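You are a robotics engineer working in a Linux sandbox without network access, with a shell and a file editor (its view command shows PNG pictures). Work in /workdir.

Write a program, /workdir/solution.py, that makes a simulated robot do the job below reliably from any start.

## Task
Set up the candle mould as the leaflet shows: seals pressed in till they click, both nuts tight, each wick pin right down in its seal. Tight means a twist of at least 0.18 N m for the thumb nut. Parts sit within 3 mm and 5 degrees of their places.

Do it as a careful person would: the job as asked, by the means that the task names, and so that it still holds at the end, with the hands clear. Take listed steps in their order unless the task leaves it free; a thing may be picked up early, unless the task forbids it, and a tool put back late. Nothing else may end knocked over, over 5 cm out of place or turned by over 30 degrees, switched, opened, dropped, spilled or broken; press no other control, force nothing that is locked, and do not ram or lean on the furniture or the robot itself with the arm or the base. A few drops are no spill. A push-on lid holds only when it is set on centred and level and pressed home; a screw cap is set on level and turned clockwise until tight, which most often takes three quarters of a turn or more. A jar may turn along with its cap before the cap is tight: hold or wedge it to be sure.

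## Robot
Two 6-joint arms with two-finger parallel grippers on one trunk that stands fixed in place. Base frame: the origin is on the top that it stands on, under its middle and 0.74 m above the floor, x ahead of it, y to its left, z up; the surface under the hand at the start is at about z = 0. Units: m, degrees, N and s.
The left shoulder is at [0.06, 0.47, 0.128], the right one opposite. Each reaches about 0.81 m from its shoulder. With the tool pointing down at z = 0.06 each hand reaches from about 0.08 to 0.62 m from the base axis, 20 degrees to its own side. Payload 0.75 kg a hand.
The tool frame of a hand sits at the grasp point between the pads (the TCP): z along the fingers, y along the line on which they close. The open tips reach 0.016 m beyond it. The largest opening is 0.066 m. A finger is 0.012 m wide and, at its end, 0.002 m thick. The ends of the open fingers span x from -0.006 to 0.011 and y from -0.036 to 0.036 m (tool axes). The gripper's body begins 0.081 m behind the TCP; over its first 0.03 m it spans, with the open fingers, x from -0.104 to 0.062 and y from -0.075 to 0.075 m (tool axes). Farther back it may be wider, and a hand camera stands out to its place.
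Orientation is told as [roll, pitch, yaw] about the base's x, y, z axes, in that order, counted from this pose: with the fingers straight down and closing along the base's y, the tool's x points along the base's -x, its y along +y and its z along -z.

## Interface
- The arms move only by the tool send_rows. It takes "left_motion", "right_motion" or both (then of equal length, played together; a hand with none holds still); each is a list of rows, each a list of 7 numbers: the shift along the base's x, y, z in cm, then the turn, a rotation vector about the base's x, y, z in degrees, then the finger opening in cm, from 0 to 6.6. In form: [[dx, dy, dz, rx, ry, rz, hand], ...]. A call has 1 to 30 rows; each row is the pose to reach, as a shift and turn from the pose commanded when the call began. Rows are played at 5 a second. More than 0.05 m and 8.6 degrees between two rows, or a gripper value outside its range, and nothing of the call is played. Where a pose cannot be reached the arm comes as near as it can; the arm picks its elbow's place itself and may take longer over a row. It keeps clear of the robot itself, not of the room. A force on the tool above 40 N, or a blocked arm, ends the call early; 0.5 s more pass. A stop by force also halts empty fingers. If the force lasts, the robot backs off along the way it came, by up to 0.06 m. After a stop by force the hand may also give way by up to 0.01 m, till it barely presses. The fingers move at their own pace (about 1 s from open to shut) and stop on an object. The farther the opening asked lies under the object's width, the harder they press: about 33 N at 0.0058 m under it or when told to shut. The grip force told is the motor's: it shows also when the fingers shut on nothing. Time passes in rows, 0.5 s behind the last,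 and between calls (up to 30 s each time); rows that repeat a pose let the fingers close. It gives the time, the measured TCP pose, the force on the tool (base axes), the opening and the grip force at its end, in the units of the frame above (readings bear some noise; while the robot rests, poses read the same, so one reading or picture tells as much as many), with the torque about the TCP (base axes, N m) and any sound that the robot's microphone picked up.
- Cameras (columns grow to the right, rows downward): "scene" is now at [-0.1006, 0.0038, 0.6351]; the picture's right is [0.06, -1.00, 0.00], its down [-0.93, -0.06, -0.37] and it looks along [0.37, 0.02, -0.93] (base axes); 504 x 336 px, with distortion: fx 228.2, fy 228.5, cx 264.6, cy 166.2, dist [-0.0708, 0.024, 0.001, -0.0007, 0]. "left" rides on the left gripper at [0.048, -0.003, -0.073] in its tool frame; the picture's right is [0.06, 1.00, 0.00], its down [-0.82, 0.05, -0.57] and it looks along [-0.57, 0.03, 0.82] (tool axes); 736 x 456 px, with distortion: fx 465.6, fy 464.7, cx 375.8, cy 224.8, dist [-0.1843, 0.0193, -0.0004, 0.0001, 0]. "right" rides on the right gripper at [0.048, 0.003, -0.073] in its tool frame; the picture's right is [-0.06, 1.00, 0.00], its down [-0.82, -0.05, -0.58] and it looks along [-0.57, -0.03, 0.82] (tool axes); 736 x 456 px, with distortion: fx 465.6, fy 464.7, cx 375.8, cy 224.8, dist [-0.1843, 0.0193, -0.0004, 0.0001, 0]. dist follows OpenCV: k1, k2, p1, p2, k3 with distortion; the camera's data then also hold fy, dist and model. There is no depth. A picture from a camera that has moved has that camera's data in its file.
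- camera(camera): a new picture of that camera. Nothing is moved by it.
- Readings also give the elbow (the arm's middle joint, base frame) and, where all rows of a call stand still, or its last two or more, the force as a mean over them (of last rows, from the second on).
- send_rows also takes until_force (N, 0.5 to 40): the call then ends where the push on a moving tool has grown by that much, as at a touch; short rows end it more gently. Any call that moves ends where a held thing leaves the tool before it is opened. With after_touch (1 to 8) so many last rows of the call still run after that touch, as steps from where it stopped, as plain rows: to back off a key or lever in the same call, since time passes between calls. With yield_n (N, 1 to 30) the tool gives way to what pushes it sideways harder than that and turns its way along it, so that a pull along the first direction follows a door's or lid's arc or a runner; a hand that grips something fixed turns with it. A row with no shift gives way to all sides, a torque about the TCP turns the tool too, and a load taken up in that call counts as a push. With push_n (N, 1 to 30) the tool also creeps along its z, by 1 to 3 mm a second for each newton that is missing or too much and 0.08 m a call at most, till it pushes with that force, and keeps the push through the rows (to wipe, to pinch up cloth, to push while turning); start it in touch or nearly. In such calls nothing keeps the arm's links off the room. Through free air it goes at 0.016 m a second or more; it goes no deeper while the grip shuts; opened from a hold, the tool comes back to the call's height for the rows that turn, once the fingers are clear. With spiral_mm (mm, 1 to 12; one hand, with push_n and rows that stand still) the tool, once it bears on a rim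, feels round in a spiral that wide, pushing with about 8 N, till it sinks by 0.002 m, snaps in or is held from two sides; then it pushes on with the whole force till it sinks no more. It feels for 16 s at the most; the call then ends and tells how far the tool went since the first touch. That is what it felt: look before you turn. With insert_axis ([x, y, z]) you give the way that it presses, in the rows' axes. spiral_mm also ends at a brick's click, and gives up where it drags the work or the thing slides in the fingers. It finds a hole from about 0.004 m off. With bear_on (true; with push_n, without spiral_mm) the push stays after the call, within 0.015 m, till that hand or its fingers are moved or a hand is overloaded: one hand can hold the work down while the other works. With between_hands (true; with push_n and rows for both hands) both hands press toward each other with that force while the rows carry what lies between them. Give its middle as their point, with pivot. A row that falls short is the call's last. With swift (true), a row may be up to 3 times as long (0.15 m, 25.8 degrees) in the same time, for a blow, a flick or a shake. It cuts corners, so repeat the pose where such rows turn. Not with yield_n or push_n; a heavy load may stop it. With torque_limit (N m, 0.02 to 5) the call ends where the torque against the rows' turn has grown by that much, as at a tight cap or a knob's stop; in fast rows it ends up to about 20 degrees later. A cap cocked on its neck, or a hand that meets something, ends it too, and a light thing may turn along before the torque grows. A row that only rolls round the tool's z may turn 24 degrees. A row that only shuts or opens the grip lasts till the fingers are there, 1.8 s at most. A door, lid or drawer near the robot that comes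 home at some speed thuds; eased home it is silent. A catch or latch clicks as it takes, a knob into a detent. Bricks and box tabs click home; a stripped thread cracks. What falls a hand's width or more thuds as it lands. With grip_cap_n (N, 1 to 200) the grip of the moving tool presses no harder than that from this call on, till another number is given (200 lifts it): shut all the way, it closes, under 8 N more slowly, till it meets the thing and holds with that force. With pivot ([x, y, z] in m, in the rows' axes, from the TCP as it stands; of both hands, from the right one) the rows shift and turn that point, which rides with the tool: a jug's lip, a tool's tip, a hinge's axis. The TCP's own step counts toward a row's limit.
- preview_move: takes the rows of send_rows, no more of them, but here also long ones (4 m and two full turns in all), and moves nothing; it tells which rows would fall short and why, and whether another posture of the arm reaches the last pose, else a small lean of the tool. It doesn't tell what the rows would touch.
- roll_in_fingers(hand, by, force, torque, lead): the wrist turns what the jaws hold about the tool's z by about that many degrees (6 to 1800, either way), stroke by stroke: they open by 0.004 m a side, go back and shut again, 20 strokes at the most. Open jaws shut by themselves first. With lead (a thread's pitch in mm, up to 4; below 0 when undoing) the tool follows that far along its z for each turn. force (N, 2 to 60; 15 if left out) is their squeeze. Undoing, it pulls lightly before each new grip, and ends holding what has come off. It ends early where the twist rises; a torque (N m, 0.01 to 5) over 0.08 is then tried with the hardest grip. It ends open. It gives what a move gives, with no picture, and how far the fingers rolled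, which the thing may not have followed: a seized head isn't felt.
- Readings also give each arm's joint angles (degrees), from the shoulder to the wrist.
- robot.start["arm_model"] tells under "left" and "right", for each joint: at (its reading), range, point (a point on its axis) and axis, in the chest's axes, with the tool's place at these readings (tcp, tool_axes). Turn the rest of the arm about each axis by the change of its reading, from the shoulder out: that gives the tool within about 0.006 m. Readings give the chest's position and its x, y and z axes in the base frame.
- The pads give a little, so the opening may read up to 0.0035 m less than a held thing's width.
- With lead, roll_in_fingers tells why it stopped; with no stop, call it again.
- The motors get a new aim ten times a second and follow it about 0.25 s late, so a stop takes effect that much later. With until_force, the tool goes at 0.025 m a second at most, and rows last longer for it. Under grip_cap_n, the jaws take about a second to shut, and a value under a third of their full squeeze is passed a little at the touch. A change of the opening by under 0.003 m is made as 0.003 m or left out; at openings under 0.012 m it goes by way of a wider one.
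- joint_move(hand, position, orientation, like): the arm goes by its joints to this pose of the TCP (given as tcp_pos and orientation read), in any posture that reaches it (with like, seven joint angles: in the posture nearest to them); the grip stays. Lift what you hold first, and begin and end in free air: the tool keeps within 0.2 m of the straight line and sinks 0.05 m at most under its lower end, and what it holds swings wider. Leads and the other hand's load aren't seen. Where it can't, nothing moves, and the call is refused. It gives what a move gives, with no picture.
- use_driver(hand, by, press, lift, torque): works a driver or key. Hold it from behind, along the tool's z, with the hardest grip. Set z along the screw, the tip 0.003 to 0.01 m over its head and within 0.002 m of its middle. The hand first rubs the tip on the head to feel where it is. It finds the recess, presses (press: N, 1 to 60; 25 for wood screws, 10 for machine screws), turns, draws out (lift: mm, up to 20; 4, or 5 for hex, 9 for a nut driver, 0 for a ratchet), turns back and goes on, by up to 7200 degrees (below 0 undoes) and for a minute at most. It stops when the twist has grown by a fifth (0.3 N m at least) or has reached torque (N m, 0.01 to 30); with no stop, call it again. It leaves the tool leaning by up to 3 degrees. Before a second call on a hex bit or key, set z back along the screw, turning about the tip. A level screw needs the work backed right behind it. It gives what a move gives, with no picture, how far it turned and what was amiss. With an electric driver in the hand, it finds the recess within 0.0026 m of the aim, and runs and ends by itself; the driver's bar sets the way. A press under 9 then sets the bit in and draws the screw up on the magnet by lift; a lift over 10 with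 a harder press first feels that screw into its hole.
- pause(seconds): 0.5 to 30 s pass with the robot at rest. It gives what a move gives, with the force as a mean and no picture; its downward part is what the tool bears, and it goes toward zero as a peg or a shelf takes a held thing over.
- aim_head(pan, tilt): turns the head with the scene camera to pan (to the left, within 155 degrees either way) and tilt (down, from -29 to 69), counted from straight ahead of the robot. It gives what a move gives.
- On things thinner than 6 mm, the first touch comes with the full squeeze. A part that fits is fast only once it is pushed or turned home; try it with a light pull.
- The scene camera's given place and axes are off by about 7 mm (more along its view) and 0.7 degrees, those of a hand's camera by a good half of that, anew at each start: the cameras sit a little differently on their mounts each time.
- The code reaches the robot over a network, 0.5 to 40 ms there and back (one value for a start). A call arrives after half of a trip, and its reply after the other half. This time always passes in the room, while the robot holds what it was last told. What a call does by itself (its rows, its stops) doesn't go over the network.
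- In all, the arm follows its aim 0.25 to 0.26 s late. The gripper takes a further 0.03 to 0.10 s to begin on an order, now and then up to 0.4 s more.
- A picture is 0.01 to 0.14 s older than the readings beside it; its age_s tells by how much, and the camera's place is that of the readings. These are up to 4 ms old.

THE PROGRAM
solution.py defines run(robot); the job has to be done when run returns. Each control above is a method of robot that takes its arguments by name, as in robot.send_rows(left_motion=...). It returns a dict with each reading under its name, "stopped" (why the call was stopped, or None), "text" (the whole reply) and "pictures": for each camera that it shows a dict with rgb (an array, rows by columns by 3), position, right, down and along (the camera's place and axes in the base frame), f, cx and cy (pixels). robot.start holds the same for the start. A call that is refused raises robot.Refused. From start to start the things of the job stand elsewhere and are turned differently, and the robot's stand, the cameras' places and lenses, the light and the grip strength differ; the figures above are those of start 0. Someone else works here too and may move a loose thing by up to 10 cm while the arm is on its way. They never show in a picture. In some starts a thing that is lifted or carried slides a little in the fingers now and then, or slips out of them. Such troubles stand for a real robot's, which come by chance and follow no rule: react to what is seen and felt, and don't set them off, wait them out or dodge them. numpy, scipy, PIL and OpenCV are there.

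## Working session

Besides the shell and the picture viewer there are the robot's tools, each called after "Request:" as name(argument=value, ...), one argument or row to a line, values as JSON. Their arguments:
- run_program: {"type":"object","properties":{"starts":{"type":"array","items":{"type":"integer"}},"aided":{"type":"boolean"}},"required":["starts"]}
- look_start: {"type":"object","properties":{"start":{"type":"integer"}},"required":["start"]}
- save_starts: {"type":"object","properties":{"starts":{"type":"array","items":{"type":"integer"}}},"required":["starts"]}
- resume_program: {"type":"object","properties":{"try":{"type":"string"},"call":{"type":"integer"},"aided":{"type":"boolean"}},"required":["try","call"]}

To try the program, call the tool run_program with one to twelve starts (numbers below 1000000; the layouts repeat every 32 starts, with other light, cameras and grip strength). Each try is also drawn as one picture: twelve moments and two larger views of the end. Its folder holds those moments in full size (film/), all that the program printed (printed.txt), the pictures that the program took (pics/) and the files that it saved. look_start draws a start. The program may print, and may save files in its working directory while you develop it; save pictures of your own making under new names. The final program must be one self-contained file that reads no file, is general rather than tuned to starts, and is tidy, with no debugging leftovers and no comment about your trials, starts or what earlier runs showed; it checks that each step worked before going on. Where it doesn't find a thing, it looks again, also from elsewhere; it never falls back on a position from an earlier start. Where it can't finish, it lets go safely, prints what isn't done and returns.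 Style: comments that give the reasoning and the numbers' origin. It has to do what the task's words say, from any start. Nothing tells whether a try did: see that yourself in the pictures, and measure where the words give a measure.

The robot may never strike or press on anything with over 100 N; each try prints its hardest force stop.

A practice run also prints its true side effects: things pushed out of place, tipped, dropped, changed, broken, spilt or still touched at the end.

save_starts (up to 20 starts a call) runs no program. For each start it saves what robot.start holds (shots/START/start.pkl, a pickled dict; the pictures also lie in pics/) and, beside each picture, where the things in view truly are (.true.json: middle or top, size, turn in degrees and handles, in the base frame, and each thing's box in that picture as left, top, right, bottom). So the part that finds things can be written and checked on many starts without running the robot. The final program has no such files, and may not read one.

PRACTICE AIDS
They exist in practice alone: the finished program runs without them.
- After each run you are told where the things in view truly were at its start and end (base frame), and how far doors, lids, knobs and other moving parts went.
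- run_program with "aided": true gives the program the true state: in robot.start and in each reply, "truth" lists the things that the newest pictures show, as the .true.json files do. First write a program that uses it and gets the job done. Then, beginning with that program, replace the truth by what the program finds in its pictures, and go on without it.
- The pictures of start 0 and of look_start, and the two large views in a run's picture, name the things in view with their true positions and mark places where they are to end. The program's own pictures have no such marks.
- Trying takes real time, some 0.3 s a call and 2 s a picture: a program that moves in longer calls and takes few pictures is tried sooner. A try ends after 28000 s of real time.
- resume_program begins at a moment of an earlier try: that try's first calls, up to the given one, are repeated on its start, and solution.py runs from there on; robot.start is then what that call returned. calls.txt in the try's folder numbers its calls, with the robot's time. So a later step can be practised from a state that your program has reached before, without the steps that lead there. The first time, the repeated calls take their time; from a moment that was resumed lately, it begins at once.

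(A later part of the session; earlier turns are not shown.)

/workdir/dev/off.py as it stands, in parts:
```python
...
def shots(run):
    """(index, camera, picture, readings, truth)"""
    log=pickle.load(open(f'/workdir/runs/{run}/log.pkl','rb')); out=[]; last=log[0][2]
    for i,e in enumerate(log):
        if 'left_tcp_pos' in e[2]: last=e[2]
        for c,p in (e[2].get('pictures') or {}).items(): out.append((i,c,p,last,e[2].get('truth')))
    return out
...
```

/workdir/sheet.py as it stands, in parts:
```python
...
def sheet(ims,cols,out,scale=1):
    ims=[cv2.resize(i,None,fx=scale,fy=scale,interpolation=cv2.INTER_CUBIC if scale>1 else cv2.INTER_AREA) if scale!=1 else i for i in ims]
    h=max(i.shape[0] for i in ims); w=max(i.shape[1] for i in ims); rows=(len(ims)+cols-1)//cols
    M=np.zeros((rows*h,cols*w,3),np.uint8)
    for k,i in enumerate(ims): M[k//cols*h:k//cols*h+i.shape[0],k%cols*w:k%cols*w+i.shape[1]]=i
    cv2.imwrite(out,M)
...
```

```bash
cd /workdir; cat src/m5_see.py src/m6_eyes.py
```

```text
# ---------------------------------------------------------------------------
# Pictures
# ---------------------------------------------------------------------------

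def ramp(x, a, b):
    return np.clip((x - a) / (b - a), 0, 1)


def colour_cues(image):
    """Maps from 0 to 255 of how red, green, ... each pixel is. Hues are log ratios of the
    channels, which shading leaves alone, and the wooden top sets the white balance."""
    red, green, blue = cv2.split(np.log(image + 5))
    warm, cool = red - green, blue - green
    wood = ((warm > 0.1) & (warm < 0.6) & (cool < -0.25) & (cool > -0.9) & (green > 4))[::4, ::4]
    if wood.mean() > 0.1:
        warm += 0.26 - np.median(warm[::4, ::4][wood])
        cool -= 0.39 + np.median(cool[::4, ::4][wood])
    cues = {"red": ramp(warm, 0.45, 0.75),
            "green": ramp(warm, 0.08, -0.06) * ramp(cool, 0.25, 0.12),
            "blue": ramp(cool - warm, 0.1, 0.45),
            "yellow": ramp(cool, -0.58, -0.85) * ramp(warm, 0.75, 0.55),
            "white": ramp(cool, -0.32, -0.2) * ramp(warm, -0.05, 0.03) * ramp(green, 4, 4.4),
            "dark": ramp((red + green + blue) / 3, 5.6, 1.6)}
    return {name: np.uint8(cue * 255) for name, cue in cues.items()}


@functools.lru_cache(maxsize=2)
def smoothed(view):
    return cv2.GaussianBlur(np.float32(view.rgb), (0, 0), 0.8)


class View:
    """A picture with the camera's pose; `depth` tells where the robot itself is in the way."""

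    def __init__(self, picture, at):
        self.pose, self.rgb, self.dist = at, picture["rgb"], picture["dist"]
        self.focal = np.array([picture["f"], picture["fy"]])
        self.centre = np.array([picture["cx"], picture["cy"]])
        self.size = np.array(self.rgb.shape[1::-1])
        self.depth = np.full(self.rgb.shape[:2], 255, np.uint8)       # centimetres
        self.cues = colour_cues(smoothed(self))
        self.cues["any"] = np.uint8(smoothed(self))

    def depths(self, P):
        return (P - self.pose[:3, 3]) @ self.pose[:3, 2]

    def project(self, P):
        L = apply(inverse(self.pose), P)
        z = np.maximum(L[..., 2], 1e-4)
        x, y = L[..., 0] / z, L[..., 1] / z
        k1, k2, p1, p2, _ = self.dist
        r = np.minimum(x * x + y * y, 2)          # the lens model holds no farther out
        g = 1 + k1 * r + k2 * r * r
        return np.stack([x * g + 2 * p1 * x * y + p2 * (r + 2 * x * x),
                         y * g + 2 * p2 * x * y + p1 * (r + 2 * y * y)], -1) * self.focal + self.centre

    @staticmethod
    def sample(image, uv, how=cv2.INTER_LINEAR):
        """uv has the shape (rows, columns, 2)."""
        return np.float32(cv2.remap(image, np.float32(uv), None, how, borderMode=cv2.BORDER_REPLICATE))

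    def block(self, polygon, depth=0.0, grow=0):
        layer = np.full_like(self.depth, 255)
        corners, level = np.int32(np.clip(polygon, -9000, 9000)), int(depth * 100)
        cv2.fillPoly(layer, [corners], level)
        cv2.polylines(layer, [corners], True, level, 2 * grow + 1)
        np.minimum(self.depth, layer, out=self.depth)

    def block_balls(self, balls):
        depths = self.depths(balls[:, :3])
        for k in np.argsort(-depths):
            uv = self.project(balls[k, :3])
            if depths[k] > 0.05 and np.abs(uv - self.centre).max() < 600:
                radius = int(self.focal[0] * balls[k, 3] / depths[k]) + 1
                cv2.circle(self.depth, np.int32(uv).tolist(), radius, int(depths[k] * 100), -1)

    def shows(self, P, others=(), grow=1.5 * MM):
        """Which points are in the picture and hidden neither by the robot nor by other parts."""
        uv, z = self.project(P), self.depths(P)
        seen = (z > 0.03) & ((uv > 4) & (uv < self.size - 5)).all(1)
        column, row = np.int32(uv[seen]).T
        seen[seen] = self.depth[row, column] > 100 * z[seen]
        for part in others:
            back = inverse(part.pose)
            for solid in part.solids:
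                seen[seen] = ~solid.hides(apply(back, P[seen]), apply(back, self.pose[:3, 3]), grow)
        return seen

    def contrast(self, cue, inner, outer):
        """From 0 to 1: how much stronger the cue is at the inner pixels than at the outer."""
        image = self.cues["dark" if cue == "shade" else cue]
        a, b = self.sample(image, inner), self.sample(image, outer)
        if cue == "any":
            return np.minimum(10 * np.abs(a - b).sum(-1) / ((a + b).sum(-1) + 30), 1)
        return np.clip((a - b) / {"dark": 25, "shade": 8}.get(cue, 180), 0, 1)


# ---------------------------------------------------------------------------
# The edges by which a part is known. An edge is a cue and an array of rows: a point, the
# edge's direction there, and a point on the side where the cue is strong.
# ---------------------------------------------------------------------------

UP = np.array([0, 0, 1.0])


def edge_rows(P, direction, inner):
    return np.hstack(np.broadcast_arrays(P, direction, inner))


def circle(r, z, x=0.0, outside=False):
    P, out = Cylinder(r, z, z, x).loop()
    return edge_rows(P + z * UP, np.cross(UP, out), P + z * UP + out * (MM if outside else -MM))


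def flanks(rod, eye):
    """The two straight sides of a cylinder's outline."""
    d = eye[:2] - (rod.x, 0)
    half = np.arccos(min(rod.r / norm(d), 1))
    z = np.linspace(rod.z0 + MM, rod.z1 - MM, min(int((rod.z1 - rod.z0) / (2.5 * MM)), 16))
    axis = np.outer(z, UP) + (rod.x, 0, 0)
    return np.vstack([edge_rows(axis + about_z(np.arctan2(d[1], d[0]) + a)[:, 0] * rod.r, UP, axis)
                      for a in (half, -half)])


def outline(solid, eye):
    """Where a solid's silhouette runs: between a face that is seen and one that is not."""
    P, out = solid.loop()
    facing = ((eye - P) * out).sum(1) > 0
    inner = P.mean(0) + UP * (solid.z0 + solid.z1) / 2
    rows = [edge_rows(P + z * UP, np.cross(UP, out), inner)[facing != seen]
            for z, seen in ((solid.z1, eye[2] > solid.z1), (solid.z0, eye[2] < solid.z0))]
    return np.vstack(rows + ([flanks(solid, eye)] if isinstance(solid, Cylinder) else []))


def clear_of(rows, solids, eye, beyond=0.0, grow=0.5 * MM):
    """The rows whose sight lines, drawn on `beyond` the edge, meet none of the solids."""
    for solid in solids:
        rows = rows[~solid.hides(rows[:, :3] + beyond * (rows[:, :3] - eye), eye, grow)]
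    return rows


D = dict(bx=115.4, by=40.2, bz=16, s0=17.8, s1=21.8, s2=25.8, fr=1, fz=15, pr=-2.3, pz=27, hz=20, hr=1.75,
         tr=0, ti=-2, tz=75, px=111, py=29, pz2=22, ph=-3, phz=0.5, gx=111, gy=9, gz=16, gh=1.85, ghz=13,
         gp=4.5, gpz=14, nr=14, nz=16, nh=4.25, ir=7, i0=113, i1=133, x0=-56.1, x1=-7.05, x2=50)


def edges_of(part, eye):
    """The edges that an eye, given in the part's frame, sees of it."""
    d = {k: v * MM for k, v in D.items()}
    X = [d["x0"], d["x1"], d["x2"]]
    if part.kind == "base":
        slab, *posts = part.solids
        slab = Box((-D["bx"], D["bx"]), (-D["by"], D["by"]), (0, D["bz"]), 8)
        sockets = np.vstack([circle(d[f"s{k}"], d["bz"], X[k]) for k in range(3)])
        return [("green", clear_of(outline(slab, eye), posts, eye, 1, 1.5 * MM)),
                ("shade", clear_of(sockets, posts, eye, 0, 1.5 * MM)),
                ("any", np.vstack([flanks(Cylinder(POST_R, 0.03, 0.149, post.x), eye) for post in posts]))]
    if part.kind == "seal":
        flange, plug = Cylinder(part.r + d["fr"], 0, d["fz"]), Cylinder(part.r + d["pr"], d["fz"], d["pz"])
        return [("red", np.vstack([clear_of(outline(flange, eye), [plug], eye, 1),
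                                   clear_of(outline(plug, eye), [flange], eye, 1)])),
                ("dark", clear_of(circle(d["hr"], d["hz"]), [Box((-99, 99), (-99, 99), (-9, -8))], eye))]
    if part.kind == "tube":
        return [("dark", circle(part.r + d["ti"], d["tz"])), ("any", circle(part.r + d["tr"], d["tz"]))]
    if part.kind == "pan":
        walls = [Box((-111, 111), y, (0, 22)) for y in ((-29, -26), (26, 29))]
        walls += [Box(x, (-29, 29), (0, 22)) for x in ((-111, -84), (84, 111))]
        holes = np.vstack([circle(r + d["ph"], d["phz"], x, outside=True) for r, x in zip(TUBE_R, X)])
        box = Box((-D["px"], D["px"]), (-D["py"], D["py"]), (0, D["pz2"]))
        return [("blue", outline(box, eye)), ("blue", clear_of(holes, walls, eye))]
    if part.kind == "bridge":
        box = Box((-D["gx"], D["gx"]), (-D["gy"], D["gy"]), (0, D["gz"]))
        return [("yellow", outline(box, eye)), ("dark", np.vstack([circle(d["gh"], d["ghz"], x) for x in X])),
                ("dark", np.vstack([circle(d["gp"], d["gpz"], x) for x in (-POST_X, POST_X)]))]
    if part.kind == "nut":
        return [("yellow", outline(Cylinder(d["nr"], 0, d["nz"]), eye)), ("dark", circle(d["nh"], d["nz"]))]
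    if part.kind == "pin":
        return [("dark", outline(Cylinder(d["ir"], d["i0"], d["i1"]), eye))]
    board = part.solids[0]
    t = np.linspace(0, 1, 24)[:, None]
    corners = np.array([(board.lo[0], 0, 0.15), (board.lo[0], 0, 0), (board.hi[0], 0, 0), (board.hi[0], 0, 0.15)])
    return [("white", np.vstack([edge_rows(a + t * (b - a), b - a, (0, 0, 0.1)) for a, b in zip(corners, corners[1:])]))]


def carried(rows, M):
    return np.hstack([apply(M, rows[:, :3]), rows[:, 3:6] @ M[:3, :3].T, apply(M, rows[:, 6:])])


def edges_in(view, parts, others):
    """The edges of some parts that the view shows, in the base frame."""
    found = []
    for part in parts:
        rest = [p for p in others if p is not part]
        for cue, rows in edges_of(part, apply(inverse(part.pose), view.pose[:3, 3])):
            rows = carried(rows, part.pose @ np.diag([1, part.squash, 1, 1]))
            rows = rows[view.shows(rows[:, :3], rest)]
            if len(rows):
                found.append((cue, rows))
    return found


# ---------------------------------------------------------------------------
# Fitting edges to a picture
# ---------------------------------------------------------------------------

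class Fit:
    """Moves edges as one body till they lie on the picture's. The motion is a twist in `frame`:
    first searched for over +-spread, then refined under a prior of +-sigma. Afterwards `motion`
    is that motion in the base frame, `support` the share of the edges that the picture bears
    out (`supports` edge by edge) and `information` the inverse covariance of the twist."""

    def __init__(self, view, edges, frame, sigma, spread, reaches=(4, 3, 2, 2)):
        self.view, self.frame, self.count = view, frame, sum(len(rows) for _, rows in edges)
        self.x, self.support, self.information = np.zeros(6), 0.0, np.zeros((6, 6))
        self.supports = []
        if self.count >= 8:
            self.rows = carried(np.vstack([rows for _, rows in edges]), inverse(frame))
            ends = np.cumsum([0] + [len(rows) for _, rows in edges])
            self.groups = [(cue, slice(a, b)) for (cue, _), a, b in zip(edges, ends, ends[1:])]
            self.search(np.array(spread, float))
            for reach in reaches:
                self.refine(np.array(sigma), reach)
            uv, normal, _ = self.lay()
            borne = self.contrast(uv[:, None], normal[:, None], 1.8)[:, 0]
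            self.support, self.supports = borne.mean(), [borne[rows].mean() for _, rows in self.groups]
        self.motion = frame @ twist(self.x) @ inverse(frame)

    def lay(self):
        """The edge points' pixels, their outward normals, and pixel motion per unit of twist."""
        at = lambda P, x: self.view.project(apply(self.frame @ twist(x), P))
        P = self.rows[:, :3]
        uv = at(P, self.x)
        along = at(P + 1e-5 * self.rows[:, 3:6], self.x) - uv
        normal = along[:, ::-1] * (1, -1) / (np.linalg.norm(along, axis=1, keepdims=True) + 1e-15)
        inward = at(P + 0.01 * (self.rows[:, 6:] - P), self.x) - uv
        normal *= np.where((normal * inward).sum(1) > 0, -1, 1)[:, None]
        return uv, normal, np.stack([at(P, self.x + d) - uv for d in 1e-6 * np.eye(6)], -1) / 1e-6

    def contrast(self, uv, normal, width):
        return np.vstack([self.view.contrast(cue, uv[rows] - width * normal[rows], uv[rows] + width * normal[rows])
                          for cue, rows in self.groups])

    def search(self, spread):
        """Tries a grid of twists, as fine as 1500 tries allow, then finer ones round the best."""
        while spread.any():
            uv, normal, J = self.lay()
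            pixels = spread * np.sqrt((J ** 2).sum(1).mean(0))
            width = 1.5
            while np.prod(2 * np.ceil(pixels / width) + 1) > 1500:
                width *= 1.2
            steps = np.ceil(pixels / width).astype(int)
            grid = np.array(list(itertools.product(*[np.arange(-n, n + 1) / max(n, 1) for n in steps])))
            score = self.contrast(uv[:, None] + (J @ (grid * spread).T).transpose(0, 2, 1), normal[:, None], width).mean(0)
            self.x = self.x + spread * grid[np.argmax(score - 0.01 * (grid ** 2).sum(1))]
            spread = np.minimum(1.5 * spread / np.maximum(steps, 1), 0.7 * spread) * (width > 2)

    def refine(self, sigma, reach):
        """Each point looks `reach` pixels along its normal for the steepest change of colour
        that has the right cue; the twist is then solved for with outliers weighted down."""
        uv, normal, J = self.lay()
        J = (J * normal[:, :, None]).sum(1)
        t = np.arange(-reach - 1, reach + 1.1, 0.5)
        line = uv[:, None] + t[:, None] * normal[:, None]
        profile = sum(self.view.sample(smoothed(self.view), line + k * normal[:, None, ::-1] * (1, -1)) for k in (-1, 0, 1)) / 3
        slope = np.linalg.norm(profile[:, 2:] - profile[:, :-2], axis=2)
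        before, peak, after = slope[:, :-2], slope[:, 1:-1], slope[:, 2:]
        cue = 0.1 + 0.9 * self.contrast(line[:, 2:-2], normal[:, None], 1.8)
        merit = ((peak >= before) & (peak > after)) * np.sqrt(peak) * cue * np.exp(-(t[2:-2] / reach) ** 2)
        best = np.arange(len(uv)), merit.argmax(1)
        a, b, c = before[best], peak[best], after[best]
        offset = t[2:-2][best[1]] + np.clip(0.25 * (a - c) / (a - 2 * b + c - 1e-6), -0.5, 0.5)
        trust = (merit[best] > 0) * np.minimum(b / 5, 1) * np.sqrt(cue[best])
        step = np.zeros(6)
        for _ in range(4):
            w = trust / (1 + ((offset - J @ step) / (0.3 * reach)) ** 2)      # per square pixel
            self.information = J.T @ (J * w[:, None])
            step = np.linalg.solve(self.information + np.diag(sigma ** -2.0),
                                   J.T @ (w * offset) - self.x / sigma ** 2)
        self.x = self.x + step
        self.found, self.normal, self.w, self.left = uv + offset[:, None] * normal, normal, w, offset - J @ step  # DEV
# ---------------------------------------------------------------------------
# Cameras and calibration
# ---------------------------------------------------------------------------

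# The hand cameras' usual places on the tool, averaged over many start readings.
MOUNT = {"left": twist(np.array([0.0481, -0.0028, -0.075, -0.4902, -0.4614, 1.4596])),
         "right": twist(np.array([0.0481, 0.0029, -0.075, -0.4691, -0.4979, 1.5744]))}
MOUNT_SIGMA = np.array([2.5 * MM, 2.5 * MM, 4.5 * MM] + [0.3 * DEG] * 3)
# Corners of the +y finger as its own camera sees them (tool frame, y from the pad): from the
# root along the inner edge, across the tip and back along the outer edge.
FINGER_CORNERS = MM * np.array([(-21.3, 5.47, -39.88), (-1.34, -0.02, 15.67), (6.47, -0.03, 15.55),
                                (9.68, 5.08, 9.45), (19.15, 24.86, -37.28)])


def finger_corners(opening):
    return [(FINGER_CORNERS + (0, opening / 2, 0)) * (1, side, 1) for side in (1, -1)]


def finger_edges(opening):
    rows = []
    for c in finger_corners(opening):
        for a, b, t in ((c[1], c[0], np.linspace(0.06, 0.98, 24)), (c[1], c[2], np.linspace(0.15, 0.85, 8)),
                        (c[3], c[4], np.linspace(0.06, 0.98, 24))):
            rows.append(edge_rows(a + t[:, None] * (b - a), b - a, c.mean(0)))
    return np.vstack(rows)


def hide_fingers(view, tool, opening):
    for c, side in zip(finger_corners(opening), (1, -1)):
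        uv = view.project(apply(tool, c))
        # Behind the outer edge the finger's carriage runs on to the picture's border.
        view.block(np.vstack([uv[:-1], uv[-1] + (0, -12), uv[-1] + (900 * side, -100), (uv[0, 0] + 900 * side, 2000),
                              uv[0] + 5 * (uv[0] - uv[1])]), grow=5)


def arm_balls(arm):
    """The arm and its gripper as overlapping balls."""
    points, _, tool = skeleton(arm.shoulder, arm.q())
    chain = [(points[0] * (1, 1, 0.1), 0.1), (points[0], 0.06), (points[2], 0.06), (points[4], 0.045),
             (apply(tool, (-0.015, 0, -0.1)), 0.095), (tool[:3, 3], 0.04)]
    return np.vstack([np.linspace(np.r_[a, r], np.r_[b, s], 10) for (a, r), (b, s) in zip(chain, chain[1:])])


POLE = np.linspace((-0.01, 0, 0.01, 0.04), (-0.09, 0, 0.55, 0.025), 25)


class Sighting:
    """The base as fitted in one picture of a hand camera."""

    def __init__(self, arm, q_read, in_camera, information):
        self.arm, self.q_read, self.in_camera = arm, q_read, in_camera
        # What the model of the arm leaves unexplained is about 0.3 mm and 0.06 degrees.
        jitter = np.diag([0.3 * MM] * 3 + [0.06 * DEG] * 3) ** 2
        self.information = np.linalg.inv(np.linalg.inv(information + np.eye(6)) + jitter)
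        self.misfit = 0.0


def carry_twist(M):
    """Turns a small twist in the frame M into one in the outer frame."""
    R = M[:3, :3]
    return np.block([[R, np.cross(M[:3, 3], R.T).T], [0 * R, R]])


def calibrate(arms, sightings, base):
    """The hands lie off their readings as if each joint had a fixed offset and each shoulder
    sat a little askew. Finds these errors and the cameras' mounts so that all sightings show
    the base in one place, level on the top, and returns that place. The spreads of the errors
    are those seen over many calibrations."""
    offset_prior = np.diag((np.array([1, 0.5, 0.5, 2.5, 1.5, 2.5]) * DEG) ** -2)
    shoulder_prior = np.diag(np.array([5 * MM, 4 * MM, 3 * MM, 0.35 * DEG, 0.3 * DEG, 1e-5]) ** -2)
    base_prior = np.diag(np.array([0.1, 0.1, 0.2 * MM, 0.02 * DEG, 0.02 * DEG, 1]) ** -2)
    for _ in range(8):
        priors = [(base_prior, untwist(inverse(upright(*base[:2, 3], yaw_of(base))) @ base))]
        for arm in arms:
            priors += [(offset_prior, arm.offset), (shoulder_prior, untwist(inverse(arm.nominal) @ arm.shoulder)),
                       (arm.mount_information, untwist(inverse(arm.mount_by_fingers) @ arm.mount))]
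        H, g = block_diag(*[W for W, _ in priors]), np.concatenate([W @ x for W, x in priors])
        for s in sightings:
            arm, q = s.arm, s.q_read + s.arm.offset
            camera = inverse(base) @ arm.tool(q) @ arm.mount
            miss = untwist(camera @ s.in_camera)
            J, first = np.zeros((6, len(g))), 6 + 18 * arms.index(arm)
            J[:, :6] = -np.eye(6)
            J[:, first:first + 18] = np.hstack([jacobian(inverse(base) @ arm.shoulder, q, np.zeros(3)),
                                                carry_twist(inverse(base) @ arm.shoulder), carry_twist(camera)])
            s.misfit = np.sqrt(miss @ s.information @ miss / 6)
            weighted = J.T @ s.information / (1 + (s.misfit / 2) ** 2)
            H, g = H + weighted @ J, g + weighted @ miss
        step = -np.linalg.solve(H, g).reshape(-1, 6)
        base = base @ twist(step[0])
        for arm, (joints, shoulder, mount) in zip(arms, step[1:].reshape(-1, 3, 6)):
            arm.offset = arm.offset + joints
            arm.shoulder, arm.mount = arm.shoulder @ twist(shoulder), arm.mount @ twist(mount)
    return base


def fit_mount(arm, pictures):
    """Places a hand camera by the open fingers in its pictures."""
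    tries = []
    for picture, opening in pictures:
        view = View(picture, MOUNT[arm.hand])
        rows = finger_edges(opening)
        tries.append(Fit(view, [("dark", rows[view.shows(rows[:, :3])])], view.pose, MOUNT_SIGMA,
                         (8 * MM, 8 * MM, 14 * MM, 0, 0, 0)))
    best = max(tries, key=lambda fit: fit.support)
    good = best.support > 0.5
    # The fingers moving one way in the camera's frame is the camera moving the other.
    arm.mount = arm.mount_by_fingers = MOUNT[arm.hand] @ inverse(twist(best.x * good))
    arm.mount_information = best.information * good + np.diag(MOUNT_SIGMA ** -2)
    return best
```

```bash
cd /workdir; cat dev/off.py dev/t4.py dev/t6.py dev/aid.py dev/x10.py dev/devtail.py build.py sheet.py dev/lib.py
```

```text
from lib import *
import time
exec(open('/workdir/dev/aid.py').read())
TRUTH=pickle.load(open('/workdir/dev/truth.pkl','rb'))
class L: pass
def shots(run):
    """(index, camera, picture, readings, truth)"""
    log=pickle.load(open(f'/workdir/runs/{run}/log.pkl','rb')); out=[]; last=log[0][2]
    for i,e in enumerate(log):
        if 'left_tcp_pos' in e[2]: last=e[2]
        for c,p in (e[2].get('pictures') or {}).items(): out.append((i,c,p,last,e[2].get('truth')))
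    return out
def mkarms():
    l=L(); A={h:Arm(l,h) for h in SHOULDER}
    for a in A.values(): a.mount=MOUNT[a.hand]; a.mount_by_fingers=a.mount
    return l,A
def mkview(l,A,c,p,r):
    l.latest=r
    if c=='scene':
        U,_,V=np.linalg.svd(np.array([p['right'],p['down'],p['along']]).T); v=View(p,pose(U@V,p['position']))
    else: v=View(p,A[c].tool()@A[c].mount)
    v.block_balls(np.vstack([POLE]+[arm_balls(a)[:10 if h==c else None] for h,a in A.items()]))
    if c!='scene': hide_fingers(v,A[c].tool(),A[c].read('opening'))
    v.name=c; return v
def draw(v,fits,scale=1,mask=True,text=''):
    im=(255*(v.rgb[:,:,::-1]/255.)**0.75).astype(np.uint8)
    if mask: im[v.depth<255]=(im[v.depth<255]*.6+np.array([80,0,0])).astype(np.uint8)
    im=cv2.resize(im,None,fx=scale,fy=scale,interpolation=cv2.INTER_CUBIC)
    for f in fits:
        if f.count<8: continue
        uv=f.lay()[0]; w=getattr(f,'w',np.ones(len(uv)))
        for p,k in zip(uv,w):
            if abs(p).max()<3000: cv2.circle(im,tuple(int(x*16) for x in (p+.5)*scale-.5),14,(0,255,0) if k>.3 else (255,0,255),-1,cv2.LINE_AA,4)
    cv2.putText(im,text,(4,20),0,.6,(0,255,255),2); return im
def offline_calibrate(run,layout,show=None,last=999):
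    S=shots(run); l,A=mkarms(); parts=parts_from_truth(TRUTH[layout]); base=[p for p in parts if p.kind=='base'][0]; true=base.pose.copy(); base.pose=shifted(true,(.005,-.004,0))
    for h,a in A.items():
        f=fit_mount(a,[(p,r[h+'_opening']) for i,c,p,r,_ in S if c==h and r[h+'_opening']>.06][:3])
        if show is not None: print(h,'fingers %.2f'%f.support,untwist(inverse(MOUNT[h])@a.mount)*[1e3,1e3,1e3,57,57,57])
    V=[]
    for i,c,p,r,_ in S:
        if c=='scene' or i==0 or i>last: continue
        v=mkview(l,A,c,p,r); v.q=A[c].q_read(); v.i=i; v.shot=(c,p,r)
        if v.shows(apply(base.pose,base.solids[0].loop()[0])).mean()>.55: V.append(v)
    for stages in ([((.04,.04,0,0,0,12*DEG),(16,12,9)),((0,)*6,(12,8,6,4))],[((.008,.008,0,0,0,2*DEG),(9,6,4,3))],[((0,)*6,(4,3,2,2))]):
        sights=[]
        for v in V:
            a=A[v.name]; v.pose=a.tool(v.q+a.offset)@a.mount; b=Part('base',at=base.pose)
            for spread,reaches in stages:
                f=Fit(v,edges_in(v,[b],[]),b.pose,[.02]*3+[3*DEG]*3,spread,reaches); b.pose=f.motion@b.pose
            s=Sighting(a,v.q,inverse(v.pose)@b.pose,f.information); s.fit=f; s.shot=v.shot; s.view=v; s.seen=b.pose; sights.append(s)
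        base.pose=calibrate(list(A.values()),sights,base.pose); mis=np.array([s.misfit for s in sights])
    if show is not None: show+=[draw(s.view,[s.fit],text='%d %.2f %.1f'%(s.view.i,s.fit.support,s.misfit)) for s in sights]
    return S,l,A,parts,base,true,sights,mis
from off import *
import lib
G=sys.modules['lib'].__dict__
def dimfit(items,keys,fixed=None):
    """items: (view, parts, frame, sigma) with parts at fitted pose; returns increments in mm"""
    A=np.eye(len(keys))*1e-3; b=np.zeros(len(keys))
    for v,part,sigma in items:
        eye=apply(inverse(part.pose),v.pose[:3,3])
        E0=edges_of(part,eye); keep=[v.shows(carried(r,part.pose)[:,:3],getattr(v,'others',())) for _,r in E0]
        mk=lambda E:[(c,carried(r[k],part.pose@np.diag([1,part.squash,1,1]))) for (c,r),k in zip(E,keep) if k.any()]
        f=Fit(v,mk(E0),part.pose,sigma,(0,)*6,(3,2,2))
        if f.count<8: continue
        uv,n,J=f.lay(); J=(J*n[:,:,None]).sum(1); r=((f.found-uv)*n).sum(1); K=[]
        for k in keys:
            D[k]+=1e-4; E=edges_of(part,eye); D[k]-=1e-4
            if [len(x) for _,x in E]!=[len(x) for _,x in E0]: K.append(0*r); continue
            P=np.vstack([x for _,x in mk(E)])[:,:3]; K.append(((v.project(apply(f.motion,P))-uv)*n).sum(1)/1e-4)
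        K=np.array(K).T; Hx=J.T@(J*f.w[:,None])+np.diag(np.array(sigma)**-2.); C=K.T@(J*f.w[:,None]); g=J.T@(f.w*r)-f.x/np.array(sigma)**2
        A+=K.T@(K*f.w[:,None])-C@np.linalg.solve(Hx,C.T); b+=K.T@(f.w*r)-C@np.linalg.solve(Hx,g)
        part.pose=f.motion@part.pose; v.res=np.sqrt((f.w*r*r).sum()/f.w.sum())
    d=np.linalg.solve(A,b)
    for k,x in zip(keys,d): D[k]+=x
    print({k:round(float(D[k]),2) for k in keys},'sd',np.sqrt(np.diag(np.linalg.inv(A))).round(2),'res %.2f'%np.mean([getattr(v,'res',0) for v,_,_ in items]))
if __name__=='__main__':
    items=[]; out=[]
    for s in (0,1,4,7,8,12,14,20,25,30):
        S,l,A,parts,base,true,sights,mis=offline_calibrate(f'020_start{s}',s)
        print(s,'base err',gap(true,base.pose)*[1e3,1e3,1e3,57,57,57],'mis',mis.round(1))
        items+=[(x.view,Part('base',at=x.seen),[.02]*3+[.05]*3) for x in sights[::2]]
        out.append((true,{h:(a.offset,a.mount,a.mount_by_fingers,a.mount_information) for h,a in A.items()},[(x.arm.hand,x.q_read,x.in_camera,x.information) for x in sights]))
    pickle.dump(out,open('sights.pkl','wb'))
    for k in range(4): dimfit(items,['by','bz','s0','s1','s2','x0','x1','x2','bx'])
from off import *
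U=np.array([1e3,1e3,1e3,57.3,57.3,57.3])
S,l,A,parts,base,true,sights,mis=offline_calibrate('007_start3',3,None,92)
print(mis.round(1),gap(true,base.pose)*U)
for a in A.values(): print(a.offset/DEG,untwist(inverse(a.nominal)@a.shoulder)*U,untwist(inverse(a.mount_by_fingers)@a.mount)*U)
pickle.dump(({h:(a.offset,a.shoulder,a.mount) for h,a in A.items()},base.pose),open('cal3.pkl','wb'))
rng=np.random.default_rng(0)
for n in(4,6,9):
  E=[]
  for rep in range(10):
    for a in A.values(): a.offset=np.zeros(6); a.shoulder=a.nominal; a.mount=a.mount_by_fingers
    sub=[s for a in A.values() for s in rng.choice([s for s in sights if s.arm is a],n,replace=False)]
    B=calibrate(list(A.values()),sub,true)
    E+=[untwist(inverse(B)@s.arm.tool(s.q_read+s.arm.offset)@s.arm.mount@s.in_camera)*U for s in sights if s not in sub]
  print(n,np.sqrt(np.mean(np.square(E),0)),np.median(np.abs(E),0))
for s in (0,1,4,7,8,12,14,20,25,30):
    S,l,A,parts,base,true,sights,mis=offline_calibrate(f'020_start{s}',s)
    print(s,'base err',gap(true,base.pose)*U,'mis',mis.round(1),*[(untwist(inverse(a.nominal)@a.shoulder)*U)[2:5].round(1) for a in A.values()])

DQ={'left':np.radians([-.13,.02,.04,0,-.31,-4.76]),'right':np.radians([.98,.27,-.04,-2.21,-.57,1.81])}
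NAMES={'small seal':('seal',0),'medium seal':('seal',1),'large seal':('seal',2),'small mould tube':('tube',0),'medium mould tube':('tube',1),'large mould tube':('tube',2),'pouring pan':('pan',None),'wick bridge':('bridge',None),'thumb nut':('nut',None),'wick pin':('pin',None),'mould base':('base',None)}
def parts_from_truth(things):
    P=[]
    for t in things:
        if t['name'] in NAMES:
            P.append(Part(*NAMES[t['name']],at=upright(*t['centre'][:2],t['yaw']*DEG,t['foot_top_z'][0])))
        if t['name']=='mould leaflet' and t['centre'][1]>-.4:
            P.append(Part('leaflet',at=upright(*t['centre'][:2],t['yaw']*DEG)@pose(about_x(-35*DEG),(0,-.0965,0))))
    pins=[t['centre'] for t in things if t['name']=='wick pin' and t['foot_top_z'][0]==.005]
    if len(pins)==3 and not any(p.kind=='base' for p in P):
        c=np.mean(pins,0); P.append(Part('base',at=upright(round((c[0]-.131-.005)/.05)*.05+.005,round((c[1]-.27-.02)/.05)*.05+.02,-90*DEG)))
    b=[p for p in P if p.kind=='base']
    if b: P.append(Part('block',at=upright(b[0].pose[0,3]+.131,b[0].pose[1,3]+.27,-90*DEG)))
    return P
RISE={'seal':20*MM,'tube':30*MM,'pan':65*MM,'bridge':42*MM,'nut':27*MM,'pin':128*MM}
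class X:
    def __init__(s,robot):
        s.link=Link(robot); s.arms={h:Arm(s.link,h) for h in SHOULDER}
        for h,a in s.arms.items(): a.offset=DQ[h]
        s.parts=parts_from_truth(pickle.load(open('/workdir/dev/truth.pkl','rb'))[3]); s.base=s.get('base')
    def get(s,kind,i=0): return [p for p in s.parts if p.kind==kind and p.size in(None,i)][0 if kind in('seal','tube') else i]
    def seat(s,kind,i=0):
        x=SOCKET_X[i] if kind in('seal','tube','pin') else (i*2-1)*POST_X if kind=='nut' else 0
        return s.base.pose@upright(x,0,0,SEAT_Z[kind])
    def room(s,but=None): return Room([p for p in s.parts if p is not but])
    def parkq(s,a): return a.reach(pose(leaning(0,0),(0.3,SHOULDER[a.hand][1],0.32)))
    def go(s,a,q,body,but=None):
        r=s.room(but).route(a,a.q(),q,body); a.travel(r)
    def park(s,a): s.go(a,s.parkq(a),Body(a.opening))
    def truth(s,name,cam='scene'):
        r=s.link.call('camera',camera=cam)
        for t in r.get('truth',{}) if isinstance(r.get('truth'),list) else r.get('truth',{}).get('things',[]):
            if name in t['name'] and not(name=='wick pin' and t['foot_top_z'][0]==.005): print('   truth',t['name'],t['centre'],'yaw',t['yaw'],'tilt',t['tilt'],t['foot_top_z'],{k:v for k,v in t.items() if k not in('name','centre','yaw','tilt','foot_top_z','size','box')})
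    def plan(s,part,goal,hands=('left','right'),relay=False,rise=None,pick=lambda g:True):
        room=s.room(part); best=[]
        for h in hands:
            a=s.arms[h]
            for g in filter(pick,grips_of(part,relay)):
                A=stations(a,g,part,part.pose,room,g.wide,45*MM)
                B=A and stations(a,g,part,goal,room,g.loose,rise or RISE[part.kind],5)
                if B: best.append((g.cost+A[0].cost+B[0].cost,A[0],B[0]))
        best.sort(key=lambda b:b[0])
        if not best: return None
        c,A,B=best[0]; print('plan',part.name,A.arm.hand,'lean',A.grip.lean,'cost %.1f'%c,(A.arm.reach(A.tool)/DEG).round(),(A.arm.reach(B.tool)/DEG).round()); return A,B
    def hover(s,st,body,but):
        room=s.room(but); best=None
        for up in np.arange(0,.16,.02):
            M=raised(st.tool,st.rise+up); q=st.arm.reach(M)
            if q is None: break
            c=room.clearance(st.arm.hand,q,body)
            if best is None or c>best[0]+.002: best=c,M,q
            if c>.018: break
        return best[1:]
    def say(s,a,tag,goal):
        print('  ',tag,'miss',gap(goal,a.tool())[:3]/MM,gap(goal,a.tool())[3:]/DEG,'F',a.read('force'),'open',a.read('opening'),a.read('grip_force'),'t',s.link.latest['time'])
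    def pick(s,part,A):
        a=A.arm; a.opening=A.grip.wide; M,q=s.hover(A,Body(A.grip.wide),None); s.go(a,q,Body(OPEN))
        for cam in(a.hand,'scene'):
            r=s.link.call('camera',camera=cam); T=r['truth'] if isinstance(r['truth'],list) else r['truth']['things']
            c=[p for p in parts_from_truth(T) if p.name==part.name and norm(p.pose[:3,3]-part.pose[:3,3])<(.11 if part.kind!='pin' else .02)]
            if c:
                if norm(c[0].pose[:3,3]-part.pose[:3,3])>.002: print('MOVED',c[0].pose[:3,3]); part.pose=c[0].pose; return None
                break
        a.glide(raised(A.tool,12*MM)); a.glide(A.tool,4*MM); a.settle(A.tool,PINCH); s.say(a,'at grip',A.tool)
        a.set_fingers(0); s.say(a,'shut',A.tool); G=inverse(A.part_pose)@a.tool(); G=G@pose(p=(0,(inverse(G))[1,3] if 0 else apply(inverse(G),apply(A.grip.pose,PINCH))[1],0))
        s.link.call('camera',camera=a.hand)
        a.glide(raised(A.tool,A.rise)); s.link.call('camera',camera=a.hand); s.say(a,'lifted',raised(A.tool,A.rise))
        return G
    def fetch(s,part,goal,**k):
        while True:
            A,B=s.plan(part,goal,**k)
            for o in s.arms.values():
                if o is not A.arm and norm(o.q()-s.parkq(o))>.2: s.park(o)
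            G=s.pick(part,A)
            if G is not None: s.carry(part,B,G); return A.arm,B,G
    def carry(s,part,B,G):
        a=B.arm; B.tool=B.part_pose@G; body=Body(B.grip.width,part,G); M,q=s.hover(B,body,part); s.go(a,q,body,part)
        a.glide(raised(B.tool,B.rise)); s.link.call('camera',camera=a.hand)
    def release(s,part,B):
        a=B.arm; a.set_fingers(B.grip.loose); s.link.call('camera',camera=a.hand); part.pose=B.part_pose
        B.rise=35*MM; M,q=s.hover(B,Body(B.grip.loose),None); a.glide(M)
    def watch(s,a,pt,az,dist=.17):
        for lean in(55,50,45,40,30):
            R=leaning(az*DEG,lean*DEG); M=pose(R,np.array(pt)-R@(np.array([.048,0,-.073])+dist*np.array([-.574,0,.819]))); q=a.reach(M)
            if q is not None and s.room().clearance(a.hand,q,Body(OPEN))>.015: a.opening=OPEN; s.go(a,q,Body(OPEN)); return
        print('no watch')
MOUNT={'left':twist(np.array([0.0478,-0.0028,-0.0733,-0.4902,-0.4614,1.4596])),'right':twist(np.array([0.0476,0.0029,-0.0722,-0.4691,-0.4979,1.5744]))}
def vantages(arm,target,distance,room,leans):
    out=[]; body=Body(OPEN)
    for az in range(0,360,20):
        for lean in leans:
            R=leaning(az*DEG,lean*DEG); M=pose(R,np.array(target)-apply(pose(R)@MOUNT[arm.hand],distance*np.array([0,-.15,1])))
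            q=arm.reach(M)
            if q is None or (leeway(arm.hand,q)<np.array([6,5,15,30,10,8])*DEG).any(): continue
            if apply(M,body.corners)[:,2].min()<.16 or room.clearance(arm.hand,q,body)<.039: continue
            out.append((q,lean))
    return out
def design(arm,C,B,n):
    H=np.diag(1/np.array([2*DEG]*6+[.01,.01,2*DEG])**2); rows=[]
    for q,_ in C:
        J=np.c_[jacobian(arm.hand,q,B[:3,3]),np.eye(6)[:,[0,1,5]]]/np.array([.0005]*3+[.15*DEG]*3)[:,None]; rows.append(J.T@J)
    out=[]
    for _ in range(n):
        k=max((k for k in range(len(C)) if k not in out),key=lambda k:np.linalg.slogdet(H+rows[k])[1]); H=H+rows[k]; out.append(k)
    return [C[k][0] for k in out]
def plan_looks(x,a):
    room=x.room(); B=x.base.pose; C=[c for d in(.24,.3) for c in vantages(a,apply(B,(0,0,.03)),d,room,(-60,-45,-30,-15,0,10,20))]; Q=design(a,C,B,5)
    for t in ([(.12,.17),(.43,.2),(.36,.45)] if a.hand=='left' else [(.12,-.2),(.43,-.24)]):
        c=vantages(a,(*t,0),.4,room,(-35,-25,-15,-5))
        if c: Q.append(min(c,key=lambda c:abs(c[1]+25)/20+norm(c[0][3:]-[0,1.5,0]))[0])
        else: print('no vantage',t)
    out=[]; q=x.parkq(a)
    while Q:
        k=min(range(len(Q)),key=lambda k:norm(Q[k]-q)); q=Q.pop(k); out.append(q)
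    return out,len(C)
def main(robot):
    x=X(robot)
    for a in x.arms.values(): a.offset=np.zeros(6)
    T=pickle.load(open('/workdir/dev/truth.pkl','rb'))[int(os.getcwd().split('start')[-1])%32]
    x.parts=parts_from_truth(T)
    for a in x.arms.values(): a.take_charge()
    for a in x.arms.values(): x.park(a)
    x.link.call('aim_head',pan=0,tilt=58); x.link.call('camera',camera='scene'); x.base=x.get('base')
    for a in x.arms.values():
        for q in plan_looks(x,a)[0]:
            x.go(a,q,Body(OPEN)); x.link.call('camera',camera=a.hand)
        x.park(a)
    x.link.call('camera',camera='scene')

# ---- development wrapper ----
import pickle, time, traceback, os
np.set_printoptions(linewidth=200,suppress=True,precision=2)
class Rec:
    def __init__(s,r): s.r=r; s.start=r.start; s.Refused=r.Refused; s.log=[('start',{},r.start,None)]; s.notes=[]; s.n=0
    def note(s,*a): s.notes.append((len(s.log)-1,)+a)
    def __getattr__(s,name):
        f=getattr(s.r,name)
        def g(**k):
            s.n+=1
            try: r=f(**k)
            except s.Refused as e: s.log.append((name,k,{'refused':str(e)},None)); print('REFUSED',name,e); raise
            s.log.append((name,k,r,None))
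            odd={a:b for a,b in r.items() if not a.startswith(('left_','right_','chest','head')) and a not in('time','text','pictures','truth','taken') and 'joints allow' not in a and b is not None}
            if odd and name!='preview_move': print('  [%d] %s'%(len(s.log)-1,name),odd)
            return r
        return g
def run(robot):
    rec=Rec(robot); t=time.time()
    try: main(rec)
    except Exception: traceback.print_exc(file=__import__('sys').stdout)
    finally:
        pickle.dump(rec.log,open('log.pkl','wb')); pickle.dump(rec.notes,open('notes.pkl','wb')); print('real %.0f cpu %.0f calls %d'%(time.time()-t,time.process_time(),len(rec.log)))
import sys,glob,re
src='\n\n'.join(open(f).read() for f in sorted(glob.glob('/workdir/src/m*.py')))
if sys.argv[1]=='final':
    src='\n'.join(l for l in src.split('\n') if not l.endswith('# DEV'))
else:
    src='import os\nos.environ["OPENBLAS_NUM_THREADS"]="1"\n'+src+'\nmain=globals().get("run")\n'+open('/workdir/dev/devtail.py').read()+''.join(open('/workdir/dev/'+f).read() for f in sys.argv[2:])
open('/workdir/solution.py','w').write(src); compile(src,'solution.py','exec'); print(len(src.split('\n')),'lines')
import sys,cv2,numpy as np,pickle
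def pics(run):
    log=pickle.load(open(f'/workdir/runs/{run}/log.pkl','rb'))
    out=[]
    for i,e in enumerate(log):
        for c,p in (e[2].get('pictures') or {}).items():
            if i>0: out.append((i,c,p,e[2]))
    return out
def sheet(ims,cols,out,scale=1):
    ims=[cv2.resize(i,None,fx=scale,fy=scale,interpolation=cv2.INTER_CUBIC if scale>1 else cv2.INTER_AREA) if scale!=1 else i for i in ims]
    h=max(i.shape[0] for i in ims); w=max(i.shape[1] for i in ims); rows=(len(ims)+cols-1)//cols
    M=np.zeros((rows*h,cols*w,3),np.uint8)
    for k,i in enumerate(ims): M[k//cols*h:k//cols*h+i.shape[0],k%cols*w:k%cols*w+i.shape[1]]=i
    cv2.imwrite(out,M)
if __name__=='__main__':
    run,out,cols=sys.argv[1:4]; sel=[int(x) for x in sys.argv[4:]]
    ims=[]
    for i,c,p,r in pics(run):
        if sel and i not in sel: continue
        im=p['rgb'][:,:,::-1]
        if c!='scene': im=im[::-1,::-1]
        im=np.ascontiguousarray((255*(im/255.)**0.75).astype(np.uint8)); cv2.putText(im,f'{i} {c}',(4,14),0,0.5,(0,255,255),1); ims.append(im)
    sheet(ims,int(cols),out)
import glob,sys,json,pickle
sys.path.insert(0,'/workdir')
for f in sorted(glob.glob('/workdir/src/m*.py')): exec(compile(open(f).read(),f,'exec'))
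np.set_printoptions(linewidth=200,suppress=True,precision=2)
from sheet import sheet
```

```bash
cd /workdir; cat dev/x7.py dev/x8.py dev/x9.py; ls runs; ls runs/020_start1 runs/020_start1/pics; du -sh runs; df -h /workdir | tail -1
```

```text
def main(robot):
    if 'left_tcp_pos' not in robot.start: robot.start=robot.pause(seconds=.5)
    x=X(robot); a=x.arms['right']; a.opening=.04; a.take_charge()
    S=x.seat('nut',1); z=.143
    def over(c,z):
        M=pose(leaning(0,0),(S[0,3],S[1,3],z+.0115+.010)); q=joints_for('right',M); q[5]=c; return q
    def tz(): return a.read('torque')[2]
    for stroke in range(7):
        q=over(-155*DEG,z); a.opening=.036; a.travel([a.q(),q]) if stroke==0 else a.play([a.aim+np.r_[0,0,0,0,0,-22*DEG*k] for k in range(1,8)]) and a.play([a.aim+np.r_[0,0,0,0,0,-22*DEG*k] for k in range(1,8)])
        a.settle(forward('right',q),(0,0,.01),.7*MM); a.set_fingers(0); x.say(a,'shut',forward('right',q))
        ok=True
        for half in (0,1):
            ok=a.play([a.aim+np.r_[0,0,0,0,0,22*DEG*k] for k in range(1,8)],torque_limit=.1)
            print('   roll',a.q()[5]/DEG,'tz',a.read('torque'),a.read('opening'),x.link.latest['time'],x.link.latest['stopped'])
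            if not ok: break
        x.truth('thumb',a.hand)
        if not ok: break
        z-=1.25*MM*308/360; a.set_fingers(.036)
    a.aim=a.q_read()
    for k in range(30):
        if a.q()[5]>165*DEG: break
        ok=a.play([a.aim+np.r_[0,0,0,0,0,3*DEG]]*2); print('   step %.1f'%(a.q()[5]/DEG),'tz',a.read('torque'),x.link.latest['stopped'])
        if k%6==5: x.truth('thumb',a.hand)
        if not ok or 'heard' in x.link.latest: break
def main(robot):
    if 'left_tcp_pos' not in robot.start: robot.start=robot.pause(seconds=.5)
    x=X(robot)
    for i in(0,1,2):
        for k in('seal','tube'): x.get(k,i).pose=x.seat(k,i)
    for k in('pan','bridge'): x.get(k).pose=x.seat(k)
    for a in x.arms.values(): a.opening=a.read('opening'); a.take_charge()
    R=x.arms['right']
    for i in (0,1,2):
        part=x.get('pin',2-i); S=x.seat('pin',2-i)
        a,B,G=x.fetch(part,raised(S,14*MM),hands=['left'],rise=(139+6-28-14)*MM); tip=apply(inverse(G),(0,0,0))
        if i==0: x.watch(R,(.305,-.04,.15),40,.22)
        M=raised(B.tool,B.rise); a.settle(M,tip,.4*MM); x.say(a,'above',M); x.truth('wick pin',a.hand); x.truth('wick pin','right')
        for z in (130,110,70,50,42):
            M=raised(B.tool,(z-42)*MM); a.follow(a.line(M,3*MM)); x.say(a,'z %.0f'%z,M)
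            if z in(130,70): x.truth('wick pin',a.hand)
        x.truth('wick pin','right'); x.release(part,B); x.truth('wick pin','right')
        part.pose=S
        if i==0: break
def main(robot):
    if 'left_tcp_pos' not in robot.start: robot.start=robot.pause(seconds=.5)
    x=X(robot)
    for i in(0,1,2):
        for k in('seal','tube'): x.get(k,i).pose=x.seat(k,i)
    for k in('pan','bridge'): x.get(k).pose=x.seat(k)
    for a in x.arms.values(): a.opening=a.read('opening')
    a=x.arms['left']; a.take_charge(); a.set_fingers(0)
    S=x.seat('pin',2); spot=np.array([-4,0,14])*MM
    R=a.tool()[:3,:3]; M=pose(R,S[:3,3]*[1,1,0]+(0,0,.167)-R@spot)
    a.glide(raised(M,.012)); a.settle(raised(M,.008),spot); x.link.call('camera',camera='right')
    a.glide(M,2*MM); x.say(a,'touch',M); x.truth('wick pin','right')
    for F in (3,6,10,15,22):
        M=raised(M,-1.5*MM); a.press(M,np.array([0,0,-F])); x.say(a,'F %d'%F,M); x.truth('wick pin','right')
    a.glide(raised(M,.03)); x.truth('wick pin','right')
002_start1
004_start5
005_start3
006_start3
007_start3
008_start3
008_start36
009_start3
009_start40
010_start3
011_start3
011_start40
012_start3
013_start3
014_start3
015_start3
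016_start3
017_start3
018_start3
019_start3
020_start0
020_start1
020_start12
020_start14
020_start20
020_start25
020_start30
020_start4
020_start7
020_start8
runs/020_start1:
calls.txt
film
film.png
log.pkl
notes.pkl
pics
printed.txt
solution.py

runs/020_start1/pics:
000_left.json
000_left.png
000_right.json
000_right.png
000_scene.json
000_scene.png
007_scene.json
007_scene.png
009_left.json
009_left.png
011_left.json
011_left.png
014_left.json
014_left.png
016_left.json
016_left.png
018_left.json
018_left.png
021_left.json
021_left.png
024_left.json
024_left.png
026_left.json
026_left.png
030_right.json
030_right.png
032_right.json
032_right.png
035_right.json
035_right.png
037_right.json
037_right.png
039_right.json
039_right.png
043_right.json
043_right.png
046_right.json
046_right.png
050_scene.json
050_scene.png
742M	runs
/dev/vda        252G  2.3G   79G   3% /
```

```bash
cd /workdir; mkdir -p v; python3 - <<'E'
import sys; sys.path.insert(0,'dev')
from off import *
S=shots('020_start1')
ims=[]
for i,c,p,r,_ in S:
    if i==0: continue
    im=np.ascontiguousarray(p['rgb'][:,:,::-1]); cv2.putText(im,f'{i} {c}',(4,24),0,1,(0,255,255),2); ims.append(im)
sheet(ims[:16],4,'v/a.png',0.66)
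E
```

```text
(no output)
```

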